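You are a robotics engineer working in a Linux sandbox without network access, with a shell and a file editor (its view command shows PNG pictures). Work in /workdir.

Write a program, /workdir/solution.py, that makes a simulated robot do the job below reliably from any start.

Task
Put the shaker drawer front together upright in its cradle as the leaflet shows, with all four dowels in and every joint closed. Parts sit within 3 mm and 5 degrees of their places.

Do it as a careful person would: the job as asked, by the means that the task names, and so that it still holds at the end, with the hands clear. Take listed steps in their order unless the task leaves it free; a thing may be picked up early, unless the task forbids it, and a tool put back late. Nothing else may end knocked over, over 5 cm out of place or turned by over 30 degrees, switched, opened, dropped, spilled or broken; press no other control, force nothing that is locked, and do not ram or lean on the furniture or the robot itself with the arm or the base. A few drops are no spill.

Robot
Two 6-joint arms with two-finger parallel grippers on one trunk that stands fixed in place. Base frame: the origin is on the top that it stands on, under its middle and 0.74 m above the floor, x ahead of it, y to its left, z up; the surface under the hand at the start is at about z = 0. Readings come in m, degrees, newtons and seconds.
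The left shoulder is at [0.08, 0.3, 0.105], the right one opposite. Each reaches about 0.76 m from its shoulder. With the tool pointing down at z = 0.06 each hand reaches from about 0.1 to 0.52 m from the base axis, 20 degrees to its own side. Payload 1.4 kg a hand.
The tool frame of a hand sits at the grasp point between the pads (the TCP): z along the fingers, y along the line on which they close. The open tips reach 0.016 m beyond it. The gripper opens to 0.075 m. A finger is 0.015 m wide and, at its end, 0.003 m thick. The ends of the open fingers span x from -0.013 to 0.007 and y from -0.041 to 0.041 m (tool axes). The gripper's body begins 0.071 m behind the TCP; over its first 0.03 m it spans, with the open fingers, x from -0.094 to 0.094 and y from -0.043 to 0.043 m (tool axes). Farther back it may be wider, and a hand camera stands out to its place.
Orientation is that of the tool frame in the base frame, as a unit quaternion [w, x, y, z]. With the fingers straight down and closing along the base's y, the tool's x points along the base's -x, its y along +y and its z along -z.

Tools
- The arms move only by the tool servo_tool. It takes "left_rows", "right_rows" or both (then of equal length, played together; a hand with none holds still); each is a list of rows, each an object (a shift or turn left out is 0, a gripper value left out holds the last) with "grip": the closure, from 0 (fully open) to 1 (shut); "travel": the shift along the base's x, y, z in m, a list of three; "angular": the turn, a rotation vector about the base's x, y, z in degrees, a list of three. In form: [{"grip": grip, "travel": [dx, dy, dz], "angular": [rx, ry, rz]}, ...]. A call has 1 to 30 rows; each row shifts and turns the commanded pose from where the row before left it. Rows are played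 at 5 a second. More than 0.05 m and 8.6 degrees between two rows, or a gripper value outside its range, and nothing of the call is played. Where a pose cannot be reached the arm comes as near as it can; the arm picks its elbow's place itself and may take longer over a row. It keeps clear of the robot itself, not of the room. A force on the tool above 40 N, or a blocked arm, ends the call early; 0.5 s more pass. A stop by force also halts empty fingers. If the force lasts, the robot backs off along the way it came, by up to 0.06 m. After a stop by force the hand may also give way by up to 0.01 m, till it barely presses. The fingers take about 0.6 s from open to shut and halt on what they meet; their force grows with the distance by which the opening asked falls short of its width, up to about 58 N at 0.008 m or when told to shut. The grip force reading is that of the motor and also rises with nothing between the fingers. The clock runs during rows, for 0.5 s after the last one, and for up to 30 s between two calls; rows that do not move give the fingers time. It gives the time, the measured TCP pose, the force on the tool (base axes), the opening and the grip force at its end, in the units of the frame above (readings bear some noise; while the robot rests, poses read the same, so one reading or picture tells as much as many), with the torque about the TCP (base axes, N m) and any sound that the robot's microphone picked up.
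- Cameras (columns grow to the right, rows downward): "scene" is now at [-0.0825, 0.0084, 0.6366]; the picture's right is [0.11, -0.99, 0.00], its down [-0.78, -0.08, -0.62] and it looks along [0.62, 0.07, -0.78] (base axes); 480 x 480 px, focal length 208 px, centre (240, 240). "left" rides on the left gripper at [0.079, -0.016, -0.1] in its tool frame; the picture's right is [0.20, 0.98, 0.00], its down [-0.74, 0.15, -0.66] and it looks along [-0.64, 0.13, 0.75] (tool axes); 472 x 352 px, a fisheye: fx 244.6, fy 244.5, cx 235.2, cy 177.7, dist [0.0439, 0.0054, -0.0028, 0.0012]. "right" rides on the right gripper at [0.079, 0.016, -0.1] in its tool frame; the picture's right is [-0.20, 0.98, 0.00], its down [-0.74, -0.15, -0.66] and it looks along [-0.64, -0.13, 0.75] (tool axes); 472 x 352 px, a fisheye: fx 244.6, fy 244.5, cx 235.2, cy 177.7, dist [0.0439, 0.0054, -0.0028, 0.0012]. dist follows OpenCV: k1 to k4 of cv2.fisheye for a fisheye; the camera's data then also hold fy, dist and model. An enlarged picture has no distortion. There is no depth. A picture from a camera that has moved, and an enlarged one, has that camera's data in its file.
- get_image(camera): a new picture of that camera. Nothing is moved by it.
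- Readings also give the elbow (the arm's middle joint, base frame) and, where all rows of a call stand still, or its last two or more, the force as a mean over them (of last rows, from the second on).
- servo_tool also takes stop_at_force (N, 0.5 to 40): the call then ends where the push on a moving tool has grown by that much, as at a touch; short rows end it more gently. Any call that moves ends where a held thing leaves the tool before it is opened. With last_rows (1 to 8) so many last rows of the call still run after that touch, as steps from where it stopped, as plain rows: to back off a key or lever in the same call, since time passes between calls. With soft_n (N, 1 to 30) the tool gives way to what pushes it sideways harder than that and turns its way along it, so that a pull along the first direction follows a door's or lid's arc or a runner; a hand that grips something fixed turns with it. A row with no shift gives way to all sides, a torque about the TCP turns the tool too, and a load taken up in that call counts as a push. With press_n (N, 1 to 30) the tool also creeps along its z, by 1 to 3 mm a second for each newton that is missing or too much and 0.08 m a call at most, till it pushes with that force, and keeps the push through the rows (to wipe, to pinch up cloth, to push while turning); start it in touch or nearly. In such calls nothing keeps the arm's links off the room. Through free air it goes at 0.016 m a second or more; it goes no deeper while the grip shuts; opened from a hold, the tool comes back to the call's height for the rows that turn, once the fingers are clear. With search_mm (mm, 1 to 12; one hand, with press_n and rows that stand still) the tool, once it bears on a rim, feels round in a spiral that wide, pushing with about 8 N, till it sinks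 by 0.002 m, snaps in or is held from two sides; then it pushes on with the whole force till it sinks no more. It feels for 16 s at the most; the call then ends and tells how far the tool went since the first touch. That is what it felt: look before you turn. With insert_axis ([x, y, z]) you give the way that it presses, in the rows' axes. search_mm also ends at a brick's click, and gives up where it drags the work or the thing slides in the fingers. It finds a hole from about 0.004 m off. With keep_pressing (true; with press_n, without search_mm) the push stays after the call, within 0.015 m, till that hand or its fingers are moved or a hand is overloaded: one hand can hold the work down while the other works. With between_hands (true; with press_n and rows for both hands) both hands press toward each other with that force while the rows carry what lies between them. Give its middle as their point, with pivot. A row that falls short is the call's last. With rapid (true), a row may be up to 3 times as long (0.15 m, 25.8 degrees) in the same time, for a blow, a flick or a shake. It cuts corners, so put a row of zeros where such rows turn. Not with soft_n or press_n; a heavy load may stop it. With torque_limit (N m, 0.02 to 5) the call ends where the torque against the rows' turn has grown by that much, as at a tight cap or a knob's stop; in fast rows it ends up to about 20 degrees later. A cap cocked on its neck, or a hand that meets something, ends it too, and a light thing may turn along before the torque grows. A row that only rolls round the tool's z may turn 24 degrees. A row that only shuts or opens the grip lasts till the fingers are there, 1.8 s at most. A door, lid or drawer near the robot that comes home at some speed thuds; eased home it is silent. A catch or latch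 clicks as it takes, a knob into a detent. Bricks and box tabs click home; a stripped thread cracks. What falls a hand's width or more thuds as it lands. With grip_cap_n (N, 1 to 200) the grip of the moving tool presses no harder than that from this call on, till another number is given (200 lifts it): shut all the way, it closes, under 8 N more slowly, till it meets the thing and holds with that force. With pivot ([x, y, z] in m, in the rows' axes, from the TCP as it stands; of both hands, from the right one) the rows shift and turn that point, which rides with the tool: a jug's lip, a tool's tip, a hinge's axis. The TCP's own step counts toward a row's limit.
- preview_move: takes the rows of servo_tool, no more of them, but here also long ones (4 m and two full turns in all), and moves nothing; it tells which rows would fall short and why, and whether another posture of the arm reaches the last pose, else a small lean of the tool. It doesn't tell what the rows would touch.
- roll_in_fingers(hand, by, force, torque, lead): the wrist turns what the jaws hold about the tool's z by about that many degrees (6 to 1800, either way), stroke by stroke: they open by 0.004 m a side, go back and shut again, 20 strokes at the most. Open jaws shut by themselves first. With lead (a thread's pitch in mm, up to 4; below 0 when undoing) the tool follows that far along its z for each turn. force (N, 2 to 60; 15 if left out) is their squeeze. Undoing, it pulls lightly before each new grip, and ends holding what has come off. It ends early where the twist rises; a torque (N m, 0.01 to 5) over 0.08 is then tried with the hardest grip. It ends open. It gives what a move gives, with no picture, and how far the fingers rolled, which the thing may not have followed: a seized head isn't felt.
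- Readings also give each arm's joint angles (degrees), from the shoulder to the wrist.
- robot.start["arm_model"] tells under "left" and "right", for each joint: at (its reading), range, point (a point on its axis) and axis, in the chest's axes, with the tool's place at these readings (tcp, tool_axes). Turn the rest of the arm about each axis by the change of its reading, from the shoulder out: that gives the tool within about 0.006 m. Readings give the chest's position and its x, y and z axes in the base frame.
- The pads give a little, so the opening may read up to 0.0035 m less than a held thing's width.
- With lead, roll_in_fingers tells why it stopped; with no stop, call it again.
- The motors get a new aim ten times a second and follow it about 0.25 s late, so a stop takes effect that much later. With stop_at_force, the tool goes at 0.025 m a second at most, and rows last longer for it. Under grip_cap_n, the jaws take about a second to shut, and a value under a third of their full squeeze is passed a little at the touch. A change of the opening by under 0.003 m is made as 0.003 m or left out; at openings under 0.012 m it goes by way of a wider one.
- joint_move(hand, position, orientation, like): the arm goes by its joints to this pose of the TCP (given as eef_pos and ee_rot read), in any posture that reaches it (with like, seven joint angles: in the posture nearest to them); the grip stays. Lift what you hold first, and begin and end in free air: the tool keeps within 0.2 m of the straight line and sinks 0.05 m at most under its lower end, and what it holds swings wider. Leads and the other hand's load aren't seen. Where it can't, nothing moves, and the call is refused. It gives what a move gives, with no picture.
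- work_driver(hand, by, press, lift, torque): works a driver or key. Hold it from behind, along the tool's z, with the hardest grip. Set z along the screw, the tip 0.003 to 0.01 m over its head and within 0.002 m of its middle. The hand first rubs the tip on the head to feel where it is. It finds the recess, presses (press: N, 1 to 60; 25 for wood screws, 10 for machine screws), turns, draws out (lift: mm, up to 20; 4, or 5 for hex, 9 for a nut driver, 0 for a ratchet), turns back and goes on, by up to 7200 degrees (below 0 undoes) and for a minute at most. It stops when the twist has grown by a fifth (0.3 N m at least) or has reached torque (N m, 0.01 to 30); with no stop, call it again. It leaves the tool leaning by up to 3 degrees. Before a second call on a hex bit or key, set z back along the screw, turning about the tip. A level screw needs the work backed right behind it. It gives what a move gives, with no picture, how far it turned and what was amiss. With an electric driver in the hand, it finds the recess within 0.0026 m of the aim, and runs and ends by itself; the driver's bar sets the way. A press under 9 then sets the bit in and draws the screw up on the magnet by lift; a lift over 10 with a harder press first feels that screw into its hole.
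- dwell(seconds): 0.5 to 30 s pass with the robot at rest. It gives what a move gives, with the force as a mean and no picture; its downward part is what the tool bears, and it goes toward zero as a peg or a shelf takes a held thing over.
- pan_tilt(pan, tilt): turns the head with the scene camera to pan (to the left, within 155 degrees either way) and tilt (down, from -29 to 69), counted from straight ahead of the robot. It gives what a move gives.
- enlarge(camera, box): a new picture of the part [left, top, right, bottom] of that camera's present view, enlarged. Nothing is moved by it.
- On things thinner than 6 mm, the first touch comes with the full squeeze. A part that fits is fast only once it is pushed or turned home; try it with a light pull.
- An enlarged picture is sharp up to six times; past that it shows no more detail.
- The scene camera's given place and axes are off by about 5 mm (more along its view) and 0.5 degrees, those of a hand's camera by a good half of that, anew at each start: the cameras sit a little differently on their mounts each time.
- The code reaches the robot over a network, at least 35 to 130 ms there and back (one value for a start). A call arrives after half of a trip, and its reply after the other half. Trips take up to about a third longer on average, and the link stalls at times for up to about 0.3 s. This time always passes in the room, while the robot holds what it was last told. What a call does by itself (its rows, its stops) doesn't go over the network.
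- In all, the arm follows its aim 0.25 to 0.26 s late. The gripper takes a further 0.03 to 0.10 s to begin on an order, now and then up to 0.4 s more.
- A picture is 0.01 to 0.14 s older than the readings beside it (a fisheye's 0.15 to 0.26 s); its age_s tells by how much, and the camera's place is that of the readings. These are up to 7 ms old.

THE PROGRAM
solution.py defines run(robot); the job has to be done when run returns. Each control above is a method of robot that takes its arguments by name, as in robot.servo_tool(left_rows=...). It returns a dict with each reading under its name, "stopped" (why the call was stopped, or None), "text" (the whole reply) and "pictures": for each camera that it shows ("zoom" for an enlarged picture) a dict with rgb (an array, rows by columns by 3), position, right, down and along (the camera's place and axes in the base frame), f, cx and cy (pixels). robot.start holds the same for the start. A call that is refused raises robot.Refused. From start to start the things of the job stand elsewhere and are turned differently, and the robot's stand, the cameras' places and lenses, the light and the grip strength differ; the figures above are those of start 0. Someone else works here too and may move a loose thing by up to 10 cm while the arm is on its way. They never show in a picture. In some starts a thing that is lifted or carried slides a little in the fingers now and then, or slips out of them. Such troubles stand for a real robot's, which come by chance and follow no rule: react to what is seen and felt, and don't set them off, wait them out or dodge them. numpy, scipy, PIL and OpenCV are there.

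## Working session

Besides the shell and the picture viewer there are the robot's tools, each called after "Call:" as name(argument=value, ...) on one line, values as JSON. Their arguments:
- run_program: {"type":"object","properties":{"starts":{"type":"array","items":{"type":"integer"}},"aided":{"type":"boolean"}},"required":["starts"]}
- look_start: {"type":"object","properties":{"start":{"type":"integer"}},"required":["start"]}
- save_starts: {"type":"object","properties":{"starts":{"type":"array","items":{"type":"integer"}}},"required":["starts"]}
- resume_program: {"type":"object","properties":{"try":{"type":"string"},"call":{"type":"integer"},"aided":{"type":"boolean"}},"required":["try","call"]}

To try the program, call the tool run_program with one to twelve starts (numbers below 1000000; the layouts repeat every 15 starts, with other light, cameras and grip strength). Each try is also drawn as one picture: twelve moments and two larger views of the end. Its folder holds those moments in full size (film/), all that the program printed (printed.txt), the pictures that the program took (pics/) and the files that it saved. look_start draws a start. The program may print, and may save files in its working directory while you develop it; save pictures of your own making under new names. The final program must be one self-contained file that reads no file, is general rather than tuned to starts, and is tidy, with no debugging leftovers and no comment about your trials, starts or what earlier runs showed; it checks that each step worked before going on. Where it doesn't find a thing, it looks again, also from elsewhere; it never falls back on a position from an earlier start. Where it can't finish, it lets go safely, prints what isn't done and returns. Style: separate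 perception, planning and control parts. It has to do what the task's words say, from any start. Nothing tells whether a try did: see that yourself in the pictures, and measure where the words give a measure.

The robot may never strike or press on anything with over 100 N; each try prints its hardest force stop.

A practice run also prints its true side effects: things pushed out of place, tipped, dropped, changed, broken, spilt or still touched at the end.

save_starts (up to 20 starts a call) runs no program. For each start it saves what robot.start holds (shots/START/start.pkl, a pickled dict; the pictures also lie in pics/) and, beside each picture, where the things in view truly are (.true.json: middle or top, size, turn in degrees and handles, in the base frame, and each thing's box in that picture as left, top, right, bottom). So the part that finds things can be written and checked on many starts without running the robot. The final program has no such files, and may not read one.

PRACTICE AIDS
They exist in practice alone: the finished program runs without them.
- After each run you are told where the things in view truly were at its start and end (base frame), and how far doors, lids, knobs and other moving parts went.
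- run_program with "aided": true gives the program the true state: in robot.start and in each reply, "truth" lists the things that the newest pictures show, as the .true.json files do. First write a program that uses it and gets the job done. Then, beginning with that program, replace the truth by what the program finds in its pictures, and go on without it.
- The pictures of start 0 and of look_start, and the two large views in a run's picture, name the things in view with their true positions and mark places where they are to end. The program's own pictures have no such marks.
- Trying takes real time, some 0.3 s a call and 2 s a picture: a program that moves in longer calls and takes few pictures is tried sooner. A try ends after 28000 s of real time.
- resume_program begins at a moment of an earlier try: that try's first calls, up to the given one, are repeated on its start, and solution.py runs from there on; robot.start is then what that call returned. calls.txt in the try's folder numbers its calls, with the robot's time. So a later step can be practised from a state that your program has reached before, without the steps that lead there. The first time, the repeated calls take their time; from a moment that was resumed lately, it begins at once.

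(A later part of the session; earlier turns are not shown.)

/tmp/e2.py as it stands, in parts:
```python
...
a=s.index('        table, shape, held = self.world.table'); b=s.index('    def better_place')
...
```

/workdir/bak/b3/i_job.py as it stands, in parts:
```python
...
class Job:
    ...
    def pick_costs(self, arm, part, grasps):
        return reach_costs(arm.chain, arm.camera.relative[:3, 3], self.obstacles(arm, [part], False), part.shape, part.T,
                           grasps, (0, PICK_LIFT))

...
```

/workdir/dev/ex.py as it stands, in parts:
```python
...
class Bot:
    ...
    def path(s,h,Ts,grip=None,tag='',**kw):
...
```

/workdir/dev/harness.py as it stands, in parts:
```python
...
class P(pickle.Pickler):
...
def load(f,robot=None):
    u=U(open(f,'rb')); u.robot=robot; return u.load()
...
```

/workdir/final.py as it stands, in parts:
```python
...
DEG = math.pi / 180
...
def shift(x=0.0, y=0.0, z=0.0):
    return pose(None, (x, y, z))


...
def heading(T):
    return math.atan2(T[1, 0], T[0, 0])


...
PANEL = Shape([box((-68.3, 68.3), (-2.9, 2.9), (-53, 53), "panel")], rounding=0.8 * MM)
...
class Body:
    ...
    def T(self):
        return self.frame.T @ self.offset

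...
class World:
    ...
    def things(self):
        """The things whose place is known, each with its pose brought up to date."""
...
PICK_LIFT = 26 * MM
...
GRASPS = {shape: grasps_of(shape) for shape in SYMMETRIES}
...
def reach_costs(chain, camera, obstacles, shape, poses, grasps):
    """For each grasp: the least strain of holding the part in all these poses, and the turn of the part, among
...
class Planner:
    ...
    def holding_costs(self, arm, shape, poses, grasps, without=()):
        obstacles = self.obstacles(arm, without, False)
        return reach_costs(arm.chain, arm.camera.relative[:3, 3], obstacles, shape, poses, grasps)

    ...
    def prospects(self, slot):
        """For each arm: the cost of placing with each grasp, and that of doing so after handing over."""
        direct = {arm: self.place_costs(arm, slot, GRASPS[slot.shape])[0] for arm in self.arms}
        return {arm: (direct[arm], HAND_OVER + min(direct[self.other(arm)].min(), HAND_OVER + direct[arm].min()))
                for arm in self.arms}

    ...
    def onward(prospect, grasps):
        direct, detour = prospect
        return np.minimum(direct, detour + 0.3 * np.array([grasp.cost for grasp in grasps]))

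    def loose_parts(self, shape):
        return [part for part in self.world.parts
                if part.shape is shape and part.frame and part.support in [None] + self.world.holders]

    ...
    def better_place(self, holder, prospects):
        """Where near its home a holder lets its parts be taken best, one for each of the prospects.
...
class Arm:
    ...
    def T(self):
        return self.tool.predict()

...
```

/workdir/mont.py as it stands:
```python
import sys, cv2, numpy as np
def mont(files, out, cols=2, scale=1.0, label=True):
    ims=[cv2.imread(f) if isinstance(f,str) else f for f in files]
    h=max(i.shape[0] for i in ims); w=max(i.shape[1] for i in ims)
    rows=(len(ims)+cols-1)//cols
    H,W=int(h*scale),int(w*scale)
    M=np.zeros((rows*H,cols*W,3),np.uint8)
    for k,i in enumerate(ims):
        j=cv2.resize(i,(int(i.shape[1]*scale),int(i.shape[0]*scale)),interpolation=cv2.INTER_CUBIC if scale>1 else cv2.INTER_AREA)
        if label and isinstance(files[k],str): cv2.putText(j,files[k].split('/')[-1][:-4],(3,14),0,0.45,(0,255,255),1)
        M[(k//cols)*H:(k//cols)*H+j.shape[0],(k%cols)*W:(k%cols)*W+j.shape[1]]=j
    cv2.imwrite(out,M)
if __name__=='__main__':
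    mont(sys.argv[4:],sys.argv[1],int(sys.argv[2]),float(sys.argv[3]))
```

```bash
cd /workdir && cat dev/sheet.py | head -30; for r in 118 121; do awk '/Fitting the first upper dowel/,/Fitting the second upper dowel/' runs/037_start$r/printed.txt | cut -c1-190 | grep -v '^steer' | head -44; echo; done
```

```text
"""python dev/sheet.py RUN FROM TO [kinds] [cols] [scale]"""
import sys,glob,os; sys.path.insert(0,'/workdir')
from mont import mont
run=glob.glob(f'/workdir/runs/{sys.argv[1]}*')[0]; a,b=int(sys.argv[2]),int(sys.argv[3]); kinds=sys.argv[4].split(',') if len(sys.argv)>4 else ['left','right']
fs=sorted(glob.glob(run+'/pics/*.png'),key=lambda f:int(os.path.basename(f).split('_')[0]))
fs=[f for f in fs if a<=int(os.path.basename(f).split('_')[0])<=b and os.path.basename(f)[:-4].split('_')[1] in kinds]
mont(fs,'/workdir/view/a.jpg',int(sys.argv[5]) if len(sys.argv)>5 else 4,float(sys.argv[6]) if len(sys.argv)>6 else .7); print(len(fs))
Fitting the first upper dowel.
== first upper dowel left 1.68 [ 0.   0.  15.5] 145 0.0095
  [672] fit tool 4.2mm 0.82° | lea:0.92/12 cra:0.96/26 rai:0.90/9 rai:0.99/149 pan:0.89/26 dow:0.99/111 dow:0.73/40 dow:0.86/36
  [675] fit tool 1.5mm 0.16° | cra:0.91/22 rai:0.99/70 pan:0.89/17 dow:0.99/139 dow:0.87/89 dow:0.96/72
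shut 0.0081 [ 1.9 -3.   0. ] 60.1
  [682] fit tool 1.3mm 0.19° | cra:0.96/23 rai:0.99/67 pan:0.86/20 dow:0.93/56 dow*:0.92/24 dow:0.93/14
  [687] fit tool 1.2mm 0.14° | lea:0.85/81 cra:0.86/58 rai:0.98/44 rai:0.97/31 sti:0.95/42 dow:0.96/22 sti:0.74/164 mun:0.94/16 sti:0.92/11 pan:0.90/30 dow*:0.98/43
  [693] fit tool 0.5mm 0.08° | lea:0.80/45 cra:0.85/81 rai:0.98/45 rai:0.91/34 sti:0.92/25 dow:0.95/18 sti:0.81/182 mun:0.94/17 sti:0.91/10 dow*:0.93/87
look [-0.4 -0.3 19.5] h [38.2 38.2] lean [ 0.2 -0.4 -0.1] F [1.  1.1 0.8]
hop 0 0
  [704] fit tool 0.5mm 0.07° | lea:0.69/41 cra:0.88/92 rai:0.98/45 rai:0.88/32 sti:0.85/19 dow:0.95/18 sti:0.79/179 mun:0.88/15 sti:0.91/10 pan:0.83/11 dow*:0.69/98
look [-0.   0.9  2.1] h [20.7 20.8] lean [ 0.  -0.4  0.3] F [0.1 0.6 1.1]
  [712] fit tool 0.3mm 0.13° | lea:0.77/42 cra:0.90/92 rai:0.98/45 rai:0.91/32 sti:0.81/20 dow:0.95/18 sti:0.74/181 mun:0.86/13 sti:0.91/10 pan:0.83/11 dow*:0.62/100
look [-0.2 -0.2  2. ] h [20.7 20.7] lean [-0.1 -0.4  0.2] F [-0.6  0.3 -0.9]
down [ 0.2  2.1 -2. ] h [16.7 16.8] lean [ 0.8 -0.4 -0. ] F [-0.1  0.5  3.1]
down [ 0.1  7.5 -2.4] h [16.2 16.3] lean [ 2.4 -0.5 -0. ] F [0.8 0.3 4.4]
  moved stile [ 1.5  0.4  7.2 -0.2  0.   0.6]
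  moved muntin [-13.3   0.3   3.6  -0.1  -0.   -0. ]
  moved panel [ 2.1 -0.   8.4 -0.   0.3 -0. ]
  [717] fit tool 0.6mm 0.14° ?stile:0.12 ?muntin:0.26 | lea:0.72/39 cra:0.83/108 rai:0.92/48 rai:0.91/31 sti:0.94/16 dow:0.89/18 sti:0.27/10 pan:0.42/11 dow*:0.81/35
look [-1.1  7.3 -9.4] h [16.4 16.5] lean [ 2.6 -0.5 -0.1] F [0.8 0.3 4.4]
hop 0 1
up [-1.2  5.1  6.6] h [32.5 32.6] lean [ 2.1 -0.4 -0.1] F [-1.   0.  -3.3]
  moved panel [ 3.6  0.  -7.6  0.1 -0.8  0. ]
  [725] fit tool 0.9mm 0.15° | lea:0.81/41 cra:0.85/99 rai:0.98/57 rai:0.89/34 sti:0.95/20 dow:0.95/18 sti:0.86/189 mun:0.88/16 sti:0.91/10 pan:0.90/9 dow*:0.70/60
look [ 0.   0.4 -2.4] h [28.8 28.8] lean [-0.2  0.2  0.1] F [-0.3  1.1 -1.3]
down [ 0.3 -0.4 -7.6] h [23.6 23.6] lean [-0.6  0.2  0.1] F [1.3 0.7 0.4]
@726 entered
push 13 F [-0.8  0.7 14.3] off [-0.5  0.4  4.3]
  moved stile [ -0.2   0.2 -12.5   0.1   0.1  -0.1]
  [730] fit tool 0.9mm 0.17° | lea:0.76/45 cra:0.90/97 rai:0.98/47 rai:0.91/32 sti:0.93/13 dow:0.95/18 sti:0.84/178 mun:0.76/16 sti:0.91/10 pan:0.45/10 dow*:0.69/34
look [ -0.    0.1 -13.7] h [5.  4.9] lean [0.3 0.4 0.2] F [-0.8  0.7 14.3]
push 19 F [-1.1  0.1 18.5] off [-0.7  0.   1.7]
  [734] fit tool 2.9mm 0.76° | lea:0.75/43 cra:0.95/116 rai:0.98/47 rai:0.91/32 sti:0.93/13 dow:0.95/18 sti:0.72/187 mun:0.93/13 sti:0.91/10 pan:0.40/9 dow*:0.68/33
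look [ -0.    0.1 -14. ] h [4.6 4.5] lean [0.6 0.3 0.2] F [-1.1  0.1 18.5]
  moved dowel [ 0.3 -0.7 -2.9  0.7  0.1 -0.6]
  [741] fit tool 2.8mm 0.58° | lea:0.80/45 cra:0.90/107 rai:0.98/46 rai:0.89/36 sti:0.88/23 dow:0.95/18 sti:0.75/175 mun:0.92/12 sti:0.91/10 pan:0.80/9 dow:0.87/102
left [-0.2 -0.   4.3  1.7  0.1 -0.3]
@741 stock
  [752] fit | lea:0.98/65 cra:0.95/272 rai:0.99/159 rai:0.97/91 sti:0.98/47 pan:0.97/34 dow:0.97/68 sti:0.97/60 mun:0.98/124 sti:0.88/77 pan:0.54/12 dow:0.57/29
stock panel[ 2.5 -1.   0.5 -0.6 -0.5 -0.2] panel[-0.1 -0.2 -0.4 -0.3  0.1  0.2] dowel[-0.2 -0.   4.3  1.7  0.1 -0.3]
The first upper dowel is not home yet.
press ('left', 20, array([ 3. ,  0. , 10.6]))
shut 0.0 [ 0.4  1.  -0.5] 45.7

Fitting the first upper dowel.
== first upper dowel right 3.68 [ 0.   0.  15.5] 120 0.0095
  [706] fit tool 5.0mm 0.50° | pan:0.98/43 dow:0.98/61 dow:0.94/15 dow:0.87/14 rai:0.98/55
  [709] fit tool 1.5mm 0.24° | pan:0.96/24 dow:0.98/120 dow:0.98/46 dow:0.96/25
shut 0.0079 [-1.3 -0.4  0.8] 53.5
  [716] fit tool 1.8mm 0.02° | pan:0.96/24 dow:0.96/69 dow*:0.91/10
  [721] fit tool 7.6mm 1.34° ?panel:0.28 | lea:0.92/11 sti:0.98/137 sti:0.91/104 dow*:0.95/21 cra:0.86/50 rai:0.93/14
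  [727] fit tool 2.6mm 0.50° | sti:0.93/72 sti:0.97/72 pan:0.82/49 dow*:0.95/21 cra:0.86/57 rai:0.96/24
look [-1.   0.2 17.5] h [36.5 36.5] lean [-0.  -0.   0.2] F [2.4 2.5 1.4]
hop 0 0
  [734] fit tool 0.8mm 0.11° | sti:0.97/67 sti:0.73/89 pan:0.67/14 dow*:0.70/42 cra:0.83/58 rai:0.96/24
look [-0.2 -0.   3.4] h [22.4 22.4] lean [-0.5 -0.1 -0. ] F [1.3 3.2 0.7]
down [-0.5  0.4 -1.8] h [17.3 17.2] lean [-0.1  0.6 -0. ] F [1.9 3.9 3.7]
down [-1.   0.6 -1.7] h [17.4 17.2] lean [ 0.3  1.2 -0.2] F [1.1 1.5 2.6]
  [739] fit tool 0.6mm 0.21° | sti:0.95/60 sti:0.77/109 pan:0.80/14 dow*:0.79/18 cra:0.77/59 rai:0.96/24
look [-0.6  0.1 -2.4] h [16.9 16.7] lean [ 0.4  1.1 -0. ] F [1.1 1.5 2.6]
  [740] STOP stopped in row 20 (right hand): the arm was blocked; the commanded pose is now the measured one
push 13 F [ 0.3  1.  -0.7] off [ 0.7  3.4 11.2]
  moved stile [-0.1  0.   5.9 -0.2 -0.9 -0.3]
  [743] fit tool 1.9mm 0.43° ?panel:0.09 | sti:0.94/48 sti:0.75/122 dow*:0.30/9 cra:0.85/60 rai:0.92/25
look [ -5.1   2.6 -12.5] h [10.7 10.4] lean [ 1.   2.4 -0. ] F [ 0.3  1.  -0.7]
hop 0 1
up [ 2.  -2.2  4.9] h [27.9 27.9] lean [-0.4  0.4 -0.5] F [-2.4 -4.  -2.1]
up [ 2.  -1.7  9.4] h [32.5 32.4] lean [-0.4  0.5 -0.5] F [-1.4 -2.6 -1.7]
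  moved dowel [ 0.4 -0.2 10.2 -0.1  0.  -0. ]
  moved stile [ 0.9 -0.7 15.8 -0.1  0.7  1.4]
  [751] fit tool 2.3mm 0.59° ?dowel:0.38 | sti:0.93/59 sti:0.77/129 pan:0.91/21 cra:0.90/60 rai:0.93/29
look [ 0.6 -0.8 -2.1] h [36.8 36.9] lean [-0.5 -0.1 -0.2] F [0.5 0.4 0.6]
  [759] fit tool 0.8mm 0.06° | sti:0.89/55 sti:0.51/94 pan:0.91/31 dow*:0.50/31 cra:0.91/53 rai:0.96/22
look [ 0.3 -0.5  5.2] h [44.  44.1] lean [-0.6 -0.8  0.1] F [-1.9 -2.7 -2. ]
down [ -0.4  -0.5 -10.5] h [28.3 28.4] lean [-0.9 -1.1  0.1] F [3.1 3.4 0.2]
@760 entered
push 13 F [-0.4  0.  13.7] off [ 3.   2.2 13.2]
  moved stile [ 1.   2.  -0.4 -0.1  0.3  0.8]
  moved panel [ 2.2  0.  -0.6 -0.  -0.1 -0. ]
  [764] fit tool 3.0mm 0.57° ?stile:0.23 ?panel:0.27 | sti:0.98/50 cra:0.88/59 rai:0.72/28
look [ -2.1   3.2 -26.7] h [11.9 11.7] lean [ 0.9  1.2 -0.7] F [-0.4  0.  13.7]
  [765] STOP stopped in row 8 (right hand): the arm was blocked (hand on something outside); the commanded pose is now the measured one
push 19 F [ 0.2  0.2 -0.5] off [ 4.7  3.7 16. ]
  moved stile [ -0.8   0.1 -14.3  -0.3   0.5  -0.3]
  [768] fit tool 2.0mm 0.32° ?panel:0.32 | sti:0.94/53 sti:0.51/67 cra:0.95/54 rai:0.84/18
look [-3.8  2.9 -8.9] h [16.7 16.4] lean [ 0.9  2.4 -0.6] F [ 0.2  0.2 -0.5]
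  [769] STOP stopped in row 20 (right hand): the arm was blocked (hand on something outside); the commanded pose is now the measured one
push 26 F [ 0.5 -0.2 -0.9] off [ 3.4  5.8 17.6]
```

```bash
cd /workdir && awk '/Fitting the second panel/,/Fitting the first upper/' runs/037_start123/printed.txt | cut -c1-150 | grep -v 'fit tool' | head -120
```

```text
Fitting the second panel.
== second panel right 11.19 [ 0.  0. 30.] 130 0.0058
shut 0.005 [2.2 0.1 0.8] 59.7
@616 hand over from right
shut 0.005 [0.9 0.5 1.7] 60.1
look [ 1.1 -3.1 15.3] h [114.9 130. ] lean [-0.  -7.5 -0.5] F [ 1.5 -3.   2. ]
hop 0 0
steer [ 0.9  0.1 12.8] h [112.4 127.9] lean [ 0.  -7.7 -0.3] F [ 1.1 -3.2  1.3]
steer [-0.9  0.1  7.3] h [106.9 122.6] lean [ 0.1 -7.8  0.1] F [ 2.1 -3.   1.2]
steer [-0.2 -0.4  0.7] h [100.3 115.5] lean [-0.1 -7.5 -0.1] F [ 0.9 -1.4  0.7]
look [-1.2  0.9  0.2] h [ 99.8 115. ] lean [ 0.  -7.6 -0.2] F [ 0.9 -1.4  0.7]
steer [-0.2  0.6  1.9] h [101.4 115.6] lean [-0.2 -7.   0.1] F [-1.6  2.6 -3. ]
look [0.3 0.9 1.7] h [101.3 115.7] lean [-0.1 -7.1  0.1] F [-1.6  2.6 -3. ]
steer [ 0.5 -1.9  3.9] h [103.5 118.5] lean [-0.1 -7.4 -0.2] F [-0.1  0.3 -1.1]
look [-0.2 -0.7  3.7] h [103.3 118.1] lean [-0.  -7.4 -0.1] F [-0.1  0.3 -1.1]
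down [-0.7 -1.6 -6.9] h [ 92.7 107.1] lean [-0.2 -7.1 -0.1] F [ 1.5 -3.3  1.7]
look [-0.4 -1.1 -7.6] h [ 92.  106.4] lean [-0.1 -7.1 -0.3] F [ 1.5 -3.3  1.7]
hop 1 0
steer [-0.2 -1.3  9.9] h [ 91.9 106.5] lean [-0.1 -7.2 -0.2] F [ 0.3 -1.6 -0.3]
steer [ 0.5  0.2 14.9] h [ 99.3 111.9] lean [ 0.1 -6.2  0.2] F [-1.1  2.3 -1.6]
steer [0.1 0.  2.5] h [ 91.6 100. ] lean [-0.2 -4.1  0. ] F [ 0.  -1.2 -1. ]
look [-0.4  1.   2.2] h [91.3 99.7] lean [-0.1 -4.2  0.1] F [ 0.  -1.2 -1. ]
steer [ 0.2 -0.8  4.1] h [ 93.6 101.7] lean [-0.1 -4.  -0.2] F [-1.5  3.2 -2.3]
look [-0.4 -0.1  4. ] h [ 93.6 101.6] lean [-0.1 -3.9 -0.1] F [-1.5  3.2 -2.3]
steer [ 3.7  1.5 10.2] h [ 96.2 107.3] lean [ 0.7 -5.5  0. ] F [ 1.3 -2.4  0.9]
look [ 3.8  1.2 10. ] h [ 95.9 107.3] lean [ 0.7 -5.6  0. ] F [ 1.3 -2.4  0.9]
  moved stile [-1.2 -0.2  0.6  0.2 -1.  -0.7]
look [2.1 0.7 9. ] h [ 95.6 107.1] lean [ 0.7 -5.7 -0. ] F [ 1.3 -2.4  0.9]
hop 0 1
up [-0.  -0.9  6.4] h [106.  116.3] lean [ 0.3 -5.  -0. ] F [-1.3  3.4 -3.3]
steer [-0.7 -0.6  3.8] h [103.7 118.4] lean [-0.2 -7.3  0.2] F [-0.6 -0.3 -1.7]
look [-0.2 -1.4  4.2] h [104.  118.3] lean [ 0.1 -7.1 -0. ] F [-0.6 -0.3 -1.7]
steer [0.3 0.1 1.8] h [101.7 116.6] lean [ 0.2 -7.4 -0.1] F [-0.8  1.8 -1.7]
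look [0.1 0.5 1.9] h [101.6 116.4] lean [ 0.2 -7.3 -0.1] F [-0.8  1.8 -1.7]
steer [ 0.4 -0.1  1.9] h [101.6 116.6] lean [ 0.2 -7.4  0. ] F [ 1.  -1.9  0.2]
look [0.1 1.3 1.6] h [101.2 116.2] lean [ 0.3 -7.4  0.1] F [ 1.  -1.9  0.2]
down [-0.3  0.6 -8.4] h [ 91.2 105.7] lean [ 0.2 -7.2  0.1] F [ 0.9 -1.9 -0.1]
look [-0.6  0.3 -8.8] h [ 90.8 105.2] lean [ 0.1 -7.2  0.2] F [ 0.9 -1.9 -0.1]
hop 1 1
steer [-0.1 -0.3 14. ] h [ 95.8 110.7] lean [ 0.1 -7.4  0.2] F [-0.3  1.  -1.5]
steer [ 0.3 -0.5  8.7] h [ 95.5 106.1] lean [ 0.  -5.3  0. ] F [-1.3  3.1 -3.3]
steer [-0.4 -0.6  2.2] h [91.9 99.9] lean [-0.  -4.  -0.1] F [ 2.4 -3.7  1.7]
look [-0.5  0.4  1.6] h [91.5 99.4] lean [ 0.1 -3.9 -0. ] F [ 2.4 -3.7  1.7]
steer [0.7 0.1 1.1] h [91.2 98.9] lean [ 0.1 -3.8  0. ] F [ 1.2 -1.1  1. ]
look [0.2 0.1 0.9] h [91.1 98.9] lean [ 0.1 -3.8 -0.1] F [ 1.2 -1.1  1. ]
down [ 0.4 -0.   0.1] h [94.7 98.6] lean [-0.3 -1.9  0.2] F [-1.9  4.7 -2.7]
down [ 4.2 -0.2  1.1] h [96.2 99.6] lean [ 0.6 -1.7 -0.1] F [-0.9  3.7 -2.1]
  moved panel [ 0.6  0.  -1.2  0.  -0.4 -0. ]
look [4.  0.8 1.7] h [ 96.4 100.2] lean [ 0.6 -1.8  0.1] F [-0.9  3.7 -2.1]
hop 0 2
up [6.8 2.6 7.5] h [106.7 113.5] lean [ 1.2 -3.3  0.2] F [ 0.1  0.  -1.2]
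steer [-0.   0.   3.4] h [103.2 119.2] lean [ 0.1 -7.9  0. ] F [ 0.3 -1.5  1. ]
  moved panel [ 1.1  0.3 -3.3  0.2 -0.6  0.1]
look [ 1.5 -1.1 -1. ] h [ 98.8 115.2] lean [ 0.3 -8.1 -0.2] F [ 0.3 -1.5  1. ]
steer [-0.7 -0.8  2.4] h [102.1 117.3] lean [-0.  -7.5  0.1] F [ 1.1 -2.1  1. ]
look [-0.4 -0.3  4.6] h [104.3 119.9] lean [ 0.  -7.7  0. ] F [ 1.1 -2.1  1. ]
steer [ 0.3 -0.4  4.9] h [104.6 120.4] lean [ 0.  -7.8 -0.1] F [-0.6  2.3 -0.8]
look [0.1 0.2 5. ] h [104.7 120.4] lean [ 0.  -7.8  0. ] F [-0.6  2.3 -0.8]
down [  1.3   0.5 -10.1] h [ 89.6 104.7] lean [-0.1 -7.5  0.1] F [ 0.3 -1.   0.6]
look [ 0.2  0.4 -9.9] h [ 89.7 104.2] lean [-0.2 -7.2  0. ] F [ 0.3 -1.   0.6]
hop 1 2
steer [-0.5  0.3 15.4] h [ 98.1 112.3] lean [-0. -7.  0.] F [-1.7  3.2 -2.2]
steer [ 0.1 -0.2  3.1] h [ 92.  100.8] lean [-0.4 -4.3 -0. ] F [-0.3 -0.7  0.6]
look [-0.5  1.1  2.9] h [ 92.9 100.6] lean [-0.3 -3.8  0.2] F [-0.3 -0.7  0.6]
steer [-0.7 -0.2  3.7] h [ 93.1 101.3] lean [ 0.3 -4.1  0. ] F [ 1.8 -2.4  1.5]
look [-0.5  0.   3.1] h [ 92.5 100.8] lean [ 0.2 -4.1 -0.1] F [ 1.8 -2.4  1.5]
steer [-0.2 -0.4  5.3] h [ 94.5 103. ] lean [ 0.3 -4.2 -0.1] F [-0.2  1.9 -2.4]
look [-0.4 -0.2  5.4] h [ 94.7 103.1] lean [ 0.4 -4.2 -0. ] F [-0.2  1.9 -2.4]
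down [ 2.6 -0.5  8.3] h [104.5 106.7] lean [ 0.8 -1.1 -0.3] F [-1.2  3.2 -2.3]
look [2.7 1.6 9.1] h [105.1 107.4] lean [ 0.9 -1.2 -0.1] F [-1.2  3.2 -2.3]
hop 0 3
steer [-0.1  0.7  4. ] h [103.6 119.5] lean [-0.1 -7.8 -0. ] F [ 1.6 -3.1  0.5]
look [ 0.6 -0.8  2.7] h [102.3 117.7] lean [ 0.1 -7.6 -0.4] F [ 1.6 -3.1  0.5]
steer [0.3 0.2 2.5] h [102.1 117.9] lean [-0.1 -7.8  0.1] F [ 1.  -2.   0.3]
look [-0.4  1.   2.6] h [102.1 117.8] lean [-0.1 -7.8  0.1] F [ 1.  -2.   0.3]
steer [0.6 0.4 5.1] h [104.7 120.7] lean [ 0.  -7.9 -0.1] F [ 0.3  0.2 -0.4]
look [0.3 1.5 5.5] h [105.  121.1] lean [ 0.  -8.   0.1] F [ 0.3  0.2 -0.4]
down [4.5 4.1 0.2] h [ 99.8 118.3] lean [ 0.7 -9.2  0.2] F [ 1.2 -3.1  1.6]
  moved muntin [ 1.5 -0.2  2.6 -0.1  0.6 -0.3]
look [ 2.8  3.8 -1.8] h [100.1 118.7] lean [ 0.6 -9.2  0.1] F [ 1.2 -3.1  1.6]
hop 0 4
up [3.1 3.9 8.4] h [110.3 128.9] lean [ 0.8 -9.2  0.1] F [-1.4  3.3 -3.2]
steer [0.2 1.3 5.7] h [107.5 123.5] lean [ 0.1 -7.9 -0. ] F [-0.2  0.2 -0.6]
steer [0.2 0.2 2.5] h [104.2 119.5] lean [-0.1 -7.6 -0.2] F [-1.3  0.2 -1.2]
look [0.7 0.6 1.9] h [103.9 119.2] lean [-0.  -7.6 -0.1] F [-1.3  0.2 -1.2]
steer [-1.1 -0.8  3.4] h [105.4 120.7] lean [ 0.1 -7.6 -0. ] F [-0.3  0.5 -0.3]
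look [-1.3 -0.3  3. ] h [105.1 120.1] lean [ 0.1 -7.4  0. ] F [-0.3  0.5 -0.3]
steer [ 0.2 -0.  -1. ] h [101.1 116.2] lean [ 0.2 -7.5  0.1] F [ 1.4 -3.3 -0.1]
look [-0.1 -0.1 -1.4] h [100.7 115.6] lean [ 0.2 -7.4  0. ] F [ 1.4 -3.3 -0.1]
down [-0.9 -0.4 -7.5] h [ 94.6 109.4] lean [ 0.1 -7.3 -0. ] F [ 0.3 -2.7  1.3]
  moved muntin [-0.3 -0.4 -3.  -0.  -0.4  0.7]
look [ 0.  -0.4 -4.7] h [ 94.5 109.3] lean [ 0.1 -7.3 -0. ] F [ 0.3 -2.7  1.3]
Setback: the second panel does not go in.
@879 stock
  [889] fit | lea:0.83/123 cra:0.99/273 rai:0.97/154 rai:0.92/11 sti:0.91/34 pan:0.98/44 dow:0.94/16 sti:0.95/78 mun:0.93/103 sti:0.96/69 pan:0.70/9
stock stile[-0.8 -0.  -0.4  0.1  0.1 -0.9] untin[ 1.5 -0.1 -0.9 -0.4  0.2  0.1] panel[-1.1 -0.2 -0.4 -0.8  0.1  0.1]
Fitting the second panel.
  moved panel [ 1.8  0.3 -1.1  0.1  0.3  0.1]
look [-0.5 -0.9 16.6] h [115.8 130.8] lean [ 0.1 -7.5 -0.4] F [ 2.3 -3.1  0.2]
hop 0 5
steer [-0.3 -0.1 11.9] h [111.1 126.8] lean [ 0.1 -7.8 -0.3] F [ 2.5 -3.4  1.5]
steer [-0.7 -1.1 10.1] h [109.3 125. ] lean [-0.2 -7.8  0.2] F [ 1.3 -1.2 -0.6]
steer [ 1.3 -0.   7.6] h [106.8 122.9] lean [ 0.  -8.   0.2] F [ 1.8 -1.2  1.7]
steer [ 0.3 -1.   4.5] h [103.7 119.6] lean [ 0.1 -7.9 -0.2] F [0.6 0.7 0.1]
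look [ 0.1 -0.8  4.5] h [103.7 119.8] lean [ 0.1 -8.  -0.3] F [0.6 0.7 0.1]
steer [-0.3  0.1  4.4] h [103.5 119.3] lean [ 0.1 -7.8  0.1] F [-0.2  1.9 -1.4]
look [ 0.  -0.1  4.5] h [103.6 119.4] lean [ 0.2 -7.8 -0.1] F [-0.2  1.9 -1.4]
steer [-0.4  0.5  4.6] h [103.7 119.4] lean [ 0.1 -7.8 -0.1] F [-1.4  2.3 -2.5]
look [ 0.  -0.1  4.6] h [103.7 119.5] lean [ 0.2 -7.8 -0.1] F [-1.4  2.3 -2.5]
down [ 0.2 -2.  -9.1] h [ 89.9 105.1] lean [-0.  -7.5 -0.1] F [ 3.  -3.   0.8]
look [ -0.5  -0.4 -10. ] h [ 89.3 104.4] lean [ 0.  -7.5 -0.1] F [ 3.  -3.   0.8]
hop 1 3
steer [-0.3  1.3 16. ] h [ 98.4 112.7] lean [ 0.2 -7.1  0.3] F [-0.9  2.6 -1.6]
steer [0.2 0.6 3.9] h [ 93.3 101.5] lean [-0.2 -4.   0.1] F [-1.6  3.7 -2.8]
look [-0.2  0.9  4.1] h [ 93.6 101.8] lean [-0.1 -4.   0.2] F [-1.6  3.7 -2.8]
steer [0.3 0.4 3.5] h [ 93.3 101.3] lean [ 0.  -3.9  0. ] F [-0.8  1.6 -0.9]
look [-0.3  0.6  3.2] h [ 93.3 101.1] lean [ 0.1 -3.9 -0. ] F [-0.8  1.6 -0.9]
steer [0.1 0.6 4.4] h [ 94.3 102.2] lean [ 0.1 -3.9 -0.1] F [-1.6  1.6 -2.4]
look [0.1 0.2 4.4] h [ 94.3 102.3] lean [ 0.1 -4.  -0.1] F [-1.6  1.6 -2.4]
down [2.6 0.9 2.7] h [ 99.8 101.4] lean [-0.1 -0.8  0.3] F [ 1.1 -1.6  2.4]
```

```bash
cd /workdir && awk '/Fitting the first panel/,/Fitting the first upper/' runs/037_start122/printed.txt | cut -c1-170 | grep -v -E '^steer|^look|^down' | head -60; for r in 120 121; do grep -B6 -A8 "does not show where" runs/037_start$r/printed.txt | cut -c1-170 | head -18; done
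```

```text
Fitting the first panel.
slide [-0.7 -0.2  0.1  0.1  0.1 15.5]
  [382] fit tool 2.9mm 0.63° | pan:0.98/46 dow:0.97/37 pan:0.87/78 pan:0.89/26 dow:0.83/29 lea:0.96/25 cra:0.92/12 rai:0.91/10 sti:0.97/32
  [385] fit tool 1.1mm 0.13° | pan:0.98/110 dow:0.96/22 pan:0.68/87 dow:0.77/12
shut 0.005 [-2.4 -0.6  0.4] 53.7
  [397] fit tool 2.2mm 0.18° | pan:0.97/29 pan:0.89/37
slid [ 0.5  1.1  0.  -0.2  0.  14.9]
== first panel right 1.29 [-14.   0.  30.] 135 0.0058
  [401] fit tool 0.8mm 0.31° | pan:0.99/79 pan:0.69/66 pan:0.56/17 lea:0.96/25 cra:0.92/12 rai:0.91/10 dow:0.95/19 sti:0.97/32 dow:0.88/15
  [404] fit tool 1.3mm 0.22° | pan:0.97/33 pan:0.76/73
shut 0.0051 [0.5 0.7 0.8] 53.9
  [412] fit tool 0.6mm 0.13° | pan:0.94/15 pan*:0.97/34
  [417] fit tool 6.4mm 1.45° | lea:0.52/70 sti:0.93/14 sti:0.97/59 pan*:0.96/100 cra:0.59/36 rai:0.98/61 mun:0.97/35
  moved leaflet [ 0.1 -0.7  1.7 -0.  -0.1  0.1]
  [422] fit tool 1.0mm 0.26° | lea:0.98/62 sti:0.94/15 sti:0.95/59 pan*:0.98/94 cra:0.59/33 rai:0.98/52 mun:0.94/34
hop 0 0
  [432] fit tool 0.3mm 0.15° | lea:0.92/36 sti:0.94/17 sti:0.95/60 pan*:0.96/91 cra:0.64/38 rai:0.98/62 mun:0.94/30
  [436] fit tool 0.7mm 0.22° | lea:0.93/67 rai:0.99/90 sti:0.98/46 sti:0.96/79 pan*:0.92/164 cra:0.68/49 mun:0.94/33
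hop 1 0
  [446] fit tool 1.5mm 0.31° | lea:0.93/41 cra:0.65/42 rai:0.99/72 sti:0.96/25 sti:0.98/85 pan*:0.96/181 mun:0.64/32
  [454] fit tool 1.0mm 0.18° | lea:0.97/35 cra:0.64/41 rai:0.97/64 sti:0.96/26 sti:0.98/86 pan*:0.93/188 mun:0.97/31
  [459] fit tool 1.3mm 0.36° | lea:0.97/33 cra:0.70/45 rai:0.97/68 sti:0.96/25 sti:0.95/100 pan*:0.87/185 mun:0.97/31
@459 entered
lowest 0.0
  [463] fit tool 0.5mm 0.09° | lea:0.98/52 cra:0.85/157 rai:0.93/152 sti:0.97/31 sti:0.95/77 pan*:0.84/163 mun:0.92/35
  [467] fit tool 0.8mm 0.26° | lea:0.97/58 cra:0.93/192 rai:0.86/179 sti:0.96/23 sti:0.99/72 mun:0.74/134 pan*:0.91/52
  [471] fit tool 0.8mm 0.11° | lea:0.96/45 cra:0.86/241 rai:0.88/161 sti:0.92/52 mun:0.95/54 pan*:0.93/13
push 3 F [-0.1 -1.8  2.8] off [-0.3 -2.6  1.2]
  [475] fit tool 1.0mm 0.30° | lea:0.91/64 cra:0.87/252 rai:0.89/136 sti:0.88/50 mun:0.96/45 sti:0.90/9 pan*:0.95/21
  [481] fit tool 0.5mm 0.32° | lea:0.89/83 cra:0.87/197 rai:0.85/154 sti:0.97/32 sti:0.95/79 mun:0.64/123 pan:0.93/103
left [ 3.  -0.1  0.   0.1 -0.1 -0.4]
@481 stock
  [492] fit | lea:0.85/171 cra:0.93/274 rai:0.99/208 rai:0.91/98 sti:0.95/40 pan:0.98/62 dow:0.97/64 sti:0.92/73 mun:0.95/81 sti:0.96/70 pan:0.98/60 pan:0.93/14
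stock stile[-0.6  0.7 -0.1 -0.1 -0.1 -0.1] untin[ 5.4 -0.5 -0.3 -0.1  0.2  0. ] panel[ 2.8 -0.1 -0.1  0.  -0.1 -0.5]
The muntin is not home yet.
  [496] fit tool 2.4mm 0.58° | lea:0.81/82 cra:0.90/124 rai:0.96/111 rai:0.94/52 pan:0.91/22 dow:0.81/15 mun:0.96/49 sti:0.83/22 pan:0.95/40 pan:0.73/10
  [499] fit tool 1.4mm 0.13° | lea:0.94/32 cra:0.97/180 rai:0.96/73 rai:0.93/44 dow:0.96/22 mun:0.77/97 sti:0.89/27 pan:0.91/76
shut 0.0181 [-1.7  1.  -0.2] 53.9
@504 entered
push 3 F [-0.2 -2.1  3.2] off [ 0.2 -3.7 -0.5]
  [508] fit tool 0.9mm 0.22° | lea:0.90/66 cra:0.94/196 rai:0.93/176 rai:0.96/49 dow:0.92/12 mun*:0.61/30 pan:0.89/61 sti:0.91/10
  [512] fit tool 0.2mm 0.04° | lea:0.93/67 cra:0.93/196 rai:0.92/178 rai:0.96/49 dow:0.77/12 mun*:0.73/32 pan:0.90/59 sti:0.91/10
  [520] fit tool 0.1mm 0.09° | lea:0.93/71 cra:0.91/196 rai:0.94/173 rai:0.96/49 dow:0.85/12 mun*:0.77/42 pan:0.95/54 sti:0.90/9
  [525] fit tool 0.6mm 0.24° | lea:0.92/87 cra:0.93/243 rai:0.98/162 rai:0.93/54 dow:0.93/13 mun:0.93/84 sti:0.84/24 pan:0.66/103 sti:0.90/9
left [ 0.3 -0.   0.4  0.2  0.2  0.1]
@525 stock
  [535] fit | lea:0.87/172 cra:0.91/297 rai:0.99/208 rai:0.90/98 sti:0.95/40 pan:0.98/61 dow:0.97/64 sti:0.89/71 mun:0.96/99 sti:0.97/68 pan:0.88/51 pan:0.93/13
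stock stile[-0.4  0.7  0.1 -0.2 -0.  -0.1] untin[ 0.1 -0.   0.3  0.2  0.2  0.1] panel[ 1.9 -0.1 -0.3 -0.1 -0.3 -0.4]
Fitting the second panel.
Setback: there is no part within reach for the second panel.
@535 stock
  [544] fit | lea:0.91/169 cra:0.91/296 rai:1.00/208 rai:0.90/98 sti:0.98/40 pan:0.98/60 dow:0.95/64 sti:0.89/73 mun:0.96/98 sti:0.97/68 pan:0.91/54 pan:0.93/13
stock stile[-0.4  0.7  0.1 -0.2 -0.  -0.2] untin[ 0.1 -0.   0.3  0.2  0.2  0.1] panel[ 0.8 -0.1 -0.3 -0.1 -0.3 -0.4]
Fitting the second panel.
Setback: there is no part within reach for the second panel.
@544 stock
  [553] fit | lea:0.89/169 cra:0.91/296 rai:0.99/208 rai:0.91/98 sti:0.98/40 pan:0.98/60 dow:0.95/64 sti:0.88/75 mun:0.96/101 sti:0.97/68 pan:0.96/54 pan:0.93/13
stock stile[-0.4  0.7  0.1 -0.2 -0.  -0.2] untin[ 0.  -0.   0.3  0.1  0.2  0.1] panel[ 0.3 -0.1 -0.3 -0.2 -0.3 -0.4]
Fitting the second panel.
== second panel right 9.91 [56. -0. 42.] 155 0.0058
  [417] fit tool 2.2mm 0.12° | lea:0.75/35 cra:0.95/55 rai:0.96/24 rai:0.95/21 pan:0.97/31 sti:0.90/9 sti:0.95/20 pan:0.68/30 pan:0.78/31
slid [ -0.1   1.8   0.   -0.    0.  -15.1]
== first panel right 1.97 [14. -0. 30.] 130 0.0058
  [421] fit tool 3.3mm 0.44° | lea:0.87/53 cra:0.98/50 rai:0.94/16 rai:0.92/23 pan:0.99/69 sti:0.95/56 pan:0.60/42 pan:0.82/54 dow:0.98/64 dow:0.64/21 dow:0.86/20
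  moved leaflet [-1.8 -0.4 -0.2 -0.   0.2 -0.3]
  [424] fit tool 0.9mm 0.19° ?panel:0.42 | lea:0.67/38 cra:0.92/37 rai:0.94/15 pan:0.97/58 sti:0.92/12 pan:0.88/16
Setback: the panel does not show where it was.
@426 stock
  [437] fit | lea:0.81/185 cra:0.91/235 rai:1.00/209 rai:0.96/138 sti:0.99/76 pan:0.99/112 dow:0.99/99 sti:0.92/71 mun:0.97/107 sti:0.90/104 pan:0.92/47 pan:0.97/66 dow:0
stock stile[-0.1 -0.2  0.2  0.1  0.2 -0. ] stile[ 0.3  0.4  0.1 -0.1  0.2 -0.3] untin[ 0.6 -0.4 -0.2 -0.1 -0.   0.2]
Fitting the first panel.
== first panel right 2.1 [14. -0. 30.] 130 0.0058
  [441] fit tool 3.9mm 0.42° | lea:0.70/53 cra:0.88/49 rai:0.95/19 pan:0.98/63 sti:0.93/45 pan:0.92/37 pan:0.94/67 rai:0.92/11 dow:0.97/64 dow:0.64/21 dow:0.76/20
  [444] fit tool 1.3mm 0.18° ?leaflet:0.29 | cra:0.92/23 pan:0.92/35 pan:0.82/21 pan:0.52/72
shut 0.005 [ 0.7 -0.6  0.4] 57.2
--
push 28 F [-0.6 -0.5 25.1] off [-4.3  2.1  0.4]
  [1022] fit tool 0.6mm 0.14° | lea:0.97/36 cra:0.86/64 rai:0.95/37 rai:0.97/162 pan:0.96/55 sti:0.96/25 dow:0.94/15
  [380] fit tool 0.5mm 0.16° ?leaflet:0.39 | cra:0.96/73 rai:0.87/14 pan:0.91/34 sti:0.96/24 pan:0.50/31 pan:0.68/30
slid [ -0.7   2.2   0.1  -0.1   0.  -21.5]
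== first panel right 2.13 [14. -0. 42.] 125 0.0058
  [384] fit tool 2.3mm 0.47° | lea:0.73/51 cra:0.95/56 rai:0.89/17 pan:0.98/80 sti:0.97/38 pan:0.58/58 pan:0.68/49
  moved leaflet [-9.3 -0.9 -0.5  0.   0.4 -0.8]
  [387] fit tool 1.2mm 0.13° ?leaflet:0.22 ?panel:0.28 | cra:0.97/37 pan:0.87/29 pan:0.93/14
Setback: the panel does not show where it was.
@389 stock
  [401] fit | lea:0.70/252 cra:0.90/355 rai:0.99/104 rai:1.00/285 sti:0.98/80 pan:0.99/148 dow:0.98/52 sti:0.97/102 mun:0.96/143 sti:0.96/148 pan:0.95/60 pan:0.98/65 dow:
stock stile[-0.8 -0.1  0.2  0.   0.2 -0.3] stile[ 0.6  0.6  0.  -0.1 -0.  -0.2] untin[-0.5 -0.6  0.1  0.   0.2  0.2]
Fitting the first panel.
== first panel right 2.57 [28. -0. 42.] 130 0.0058
  [405] fit tool 1.2mm 0.46° | lea:0.68/55 cra:0.94/62 rai:0.87/22 pan:0.99/88 sti:0.95/40 pan:0.64/60 pan:0.92/50
  [408] fit tool 1.2mm 0.09° ?leaflet:0.14 ?panel:0.39 | cra:0.87/46 rai:0.85/12 pan:0.91/55 pan:0.71/16
shut 0.005 [ 0.8 -0.5  1. ] 53.9
--
push 28 F [-0.2 -0.8 27.4] off [-0.6  2.3 -3.9]
  [1028] fit tool 0.2mm 0.22° | lea:0.96/27 cra:0.81/67 rai:0.99/172 rai:0.96/25 pan:0.95/73 sti:0.96/25
```

```bash
cd /workdir && cat > dev/t.py <<'EOF'
import os; os.environ['OMP_NUM_THREADS']='1'; os.environ['OPENBLAS_NUM_THREADS']='1'
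import harness as H, glob, sys, time
from i_job import *
for n in (481,535,553):
  f=f'/workdir/runs/037_start122/state_{n}.pkl'
  if not os.path.exists(f): f=f'/workdir/runs/037_start122/state_544.pkl'
  job=H.load(f); P=job.planner; w=job.world; w.things(); slot=job.slots[7]
  pr=P.prospects(slot); G=GRASPS[PANEL]
  print(n,[(a.hand,pr[a][0].min(),pr[a][1]) for a in pr])
  for part in P.loose_parts(PANEL):
    print(part.T[:3,3]*1000,heading(part.T)/DEG,part.frame.relative[:3,3]*1000)
    arm=job.arms[1]
    c=P.pick_costs(arm,part,G)[0]; c0=reach_costs(arm.chain,None,None,PANEL,[part.T,shift(z=PICK_LIFT)@part.T],G)[0]
    print(' with obstacles',np.isfinite(c).sum(),c.min(),'without',np.isfinite(c0).sum(),c0.min(), 'onward',(c0+P.onward(pr[arm],G)).min())
    for t in w.things():
        if t is not part:
            c1=P.pick_costs(arm,part,G)[0] if 0 else P.holding_costs(arm,PANEL,[part.T,shift(z=PICK_LIFT)@part.T],G,[part,t])[0]
            if c1.min()<c.min()-.1: print('  without',t.name,c1.min())
  print(P.better_place(w.holders[1],[pr]), [(t.name,(t.T[:3,3]*1000).round(),round(heading(t.T)/DEG)) for t in w.holders+[w.leaflet]])
EOF
PYTHONPATH=dev:$PYTHONPATH python dev/t.py; ls runs/037_start122 | head -40 | tr '\n' ' '
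```

```text
481 [('left', np.float64(1.9715495301112282), np.float64(4.677876938193245)), ('right', np.float64(2.1778769381932452), np.float64(4.471549530111228))]
[ 556.9 -243.1   59.7] -58.16360395315582 [-0.4 41.6 59.8]
 with obstacles 0 inf without 248 0.19085745408619134 onward 2.432248290324323
  without leaflet 0.19085745408619134
None [('stile holder', array([412., 438.,  -0.]), -107), ('panel holder', array([ 522., -265.,   -0.]), -59), ('dowel holder', array([ 288., -224.,    0.]), -59), ('leaflet', array([538.,  72., 134.]), -91)]
535 [('left', np.float64(2.0303493657984033), np.float64(4.693824072976282)), ('right', np.float64(2.1938240729762826), np.float64(4.530349365798403))]
[ 557.2 -244.    59.4] -58.048023084816265 [ 0.3 41.5 59.5]
 with obstacles 0 inf without 247 0.18882963421899035 onward 2.4453347244994523
  without leaflet 0.18882963421899035
None [('stile holder', array([412., 438.,  -0.]), -107), ('panel holder', array([ 522., -265.,   -0.]), -59), ('dowel holder', array([ 288., -224.,    0.]), -59), ('leaflet', array([538.,  72., 135.]), -91)]
553 [('left', np.float64(2.0251366328858706), np.float64(4.693436107586396)), ('right', np.float64(2.193436107586396), np.float64(4.525136632885871))]
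[ 557.2 -244.    59.4] -58.024792529298225 [ 0.3 41.5 59.5]
 with obstacles 0 inf without 247 0.188463216717902 onward 2.444474083146183
  without leaflet 0.188463216717902
None [('stile holder', array([412., 437.,  -0.]), -107), ('panel holder', array([ 522., -265.,   -0.]), -59), ('dowel holder', array([ 288., -224.,    0.]), -59), ('leaflet', array([538.,  72., 135.]), -91)]
calls.txt film film.png fits log.pkl looks pics printed.txt solution.py state_132.pkl state_189.pkl state_2.pkl state_243.pkl state_310.pkl state_368.pkl state_481.pkl state_525.pkl state_535.pkl state_544.pkl state_67.pkl state_679.pkl state_733.pkl state_805.pkl state_963.pkl state_974.pkl 
```

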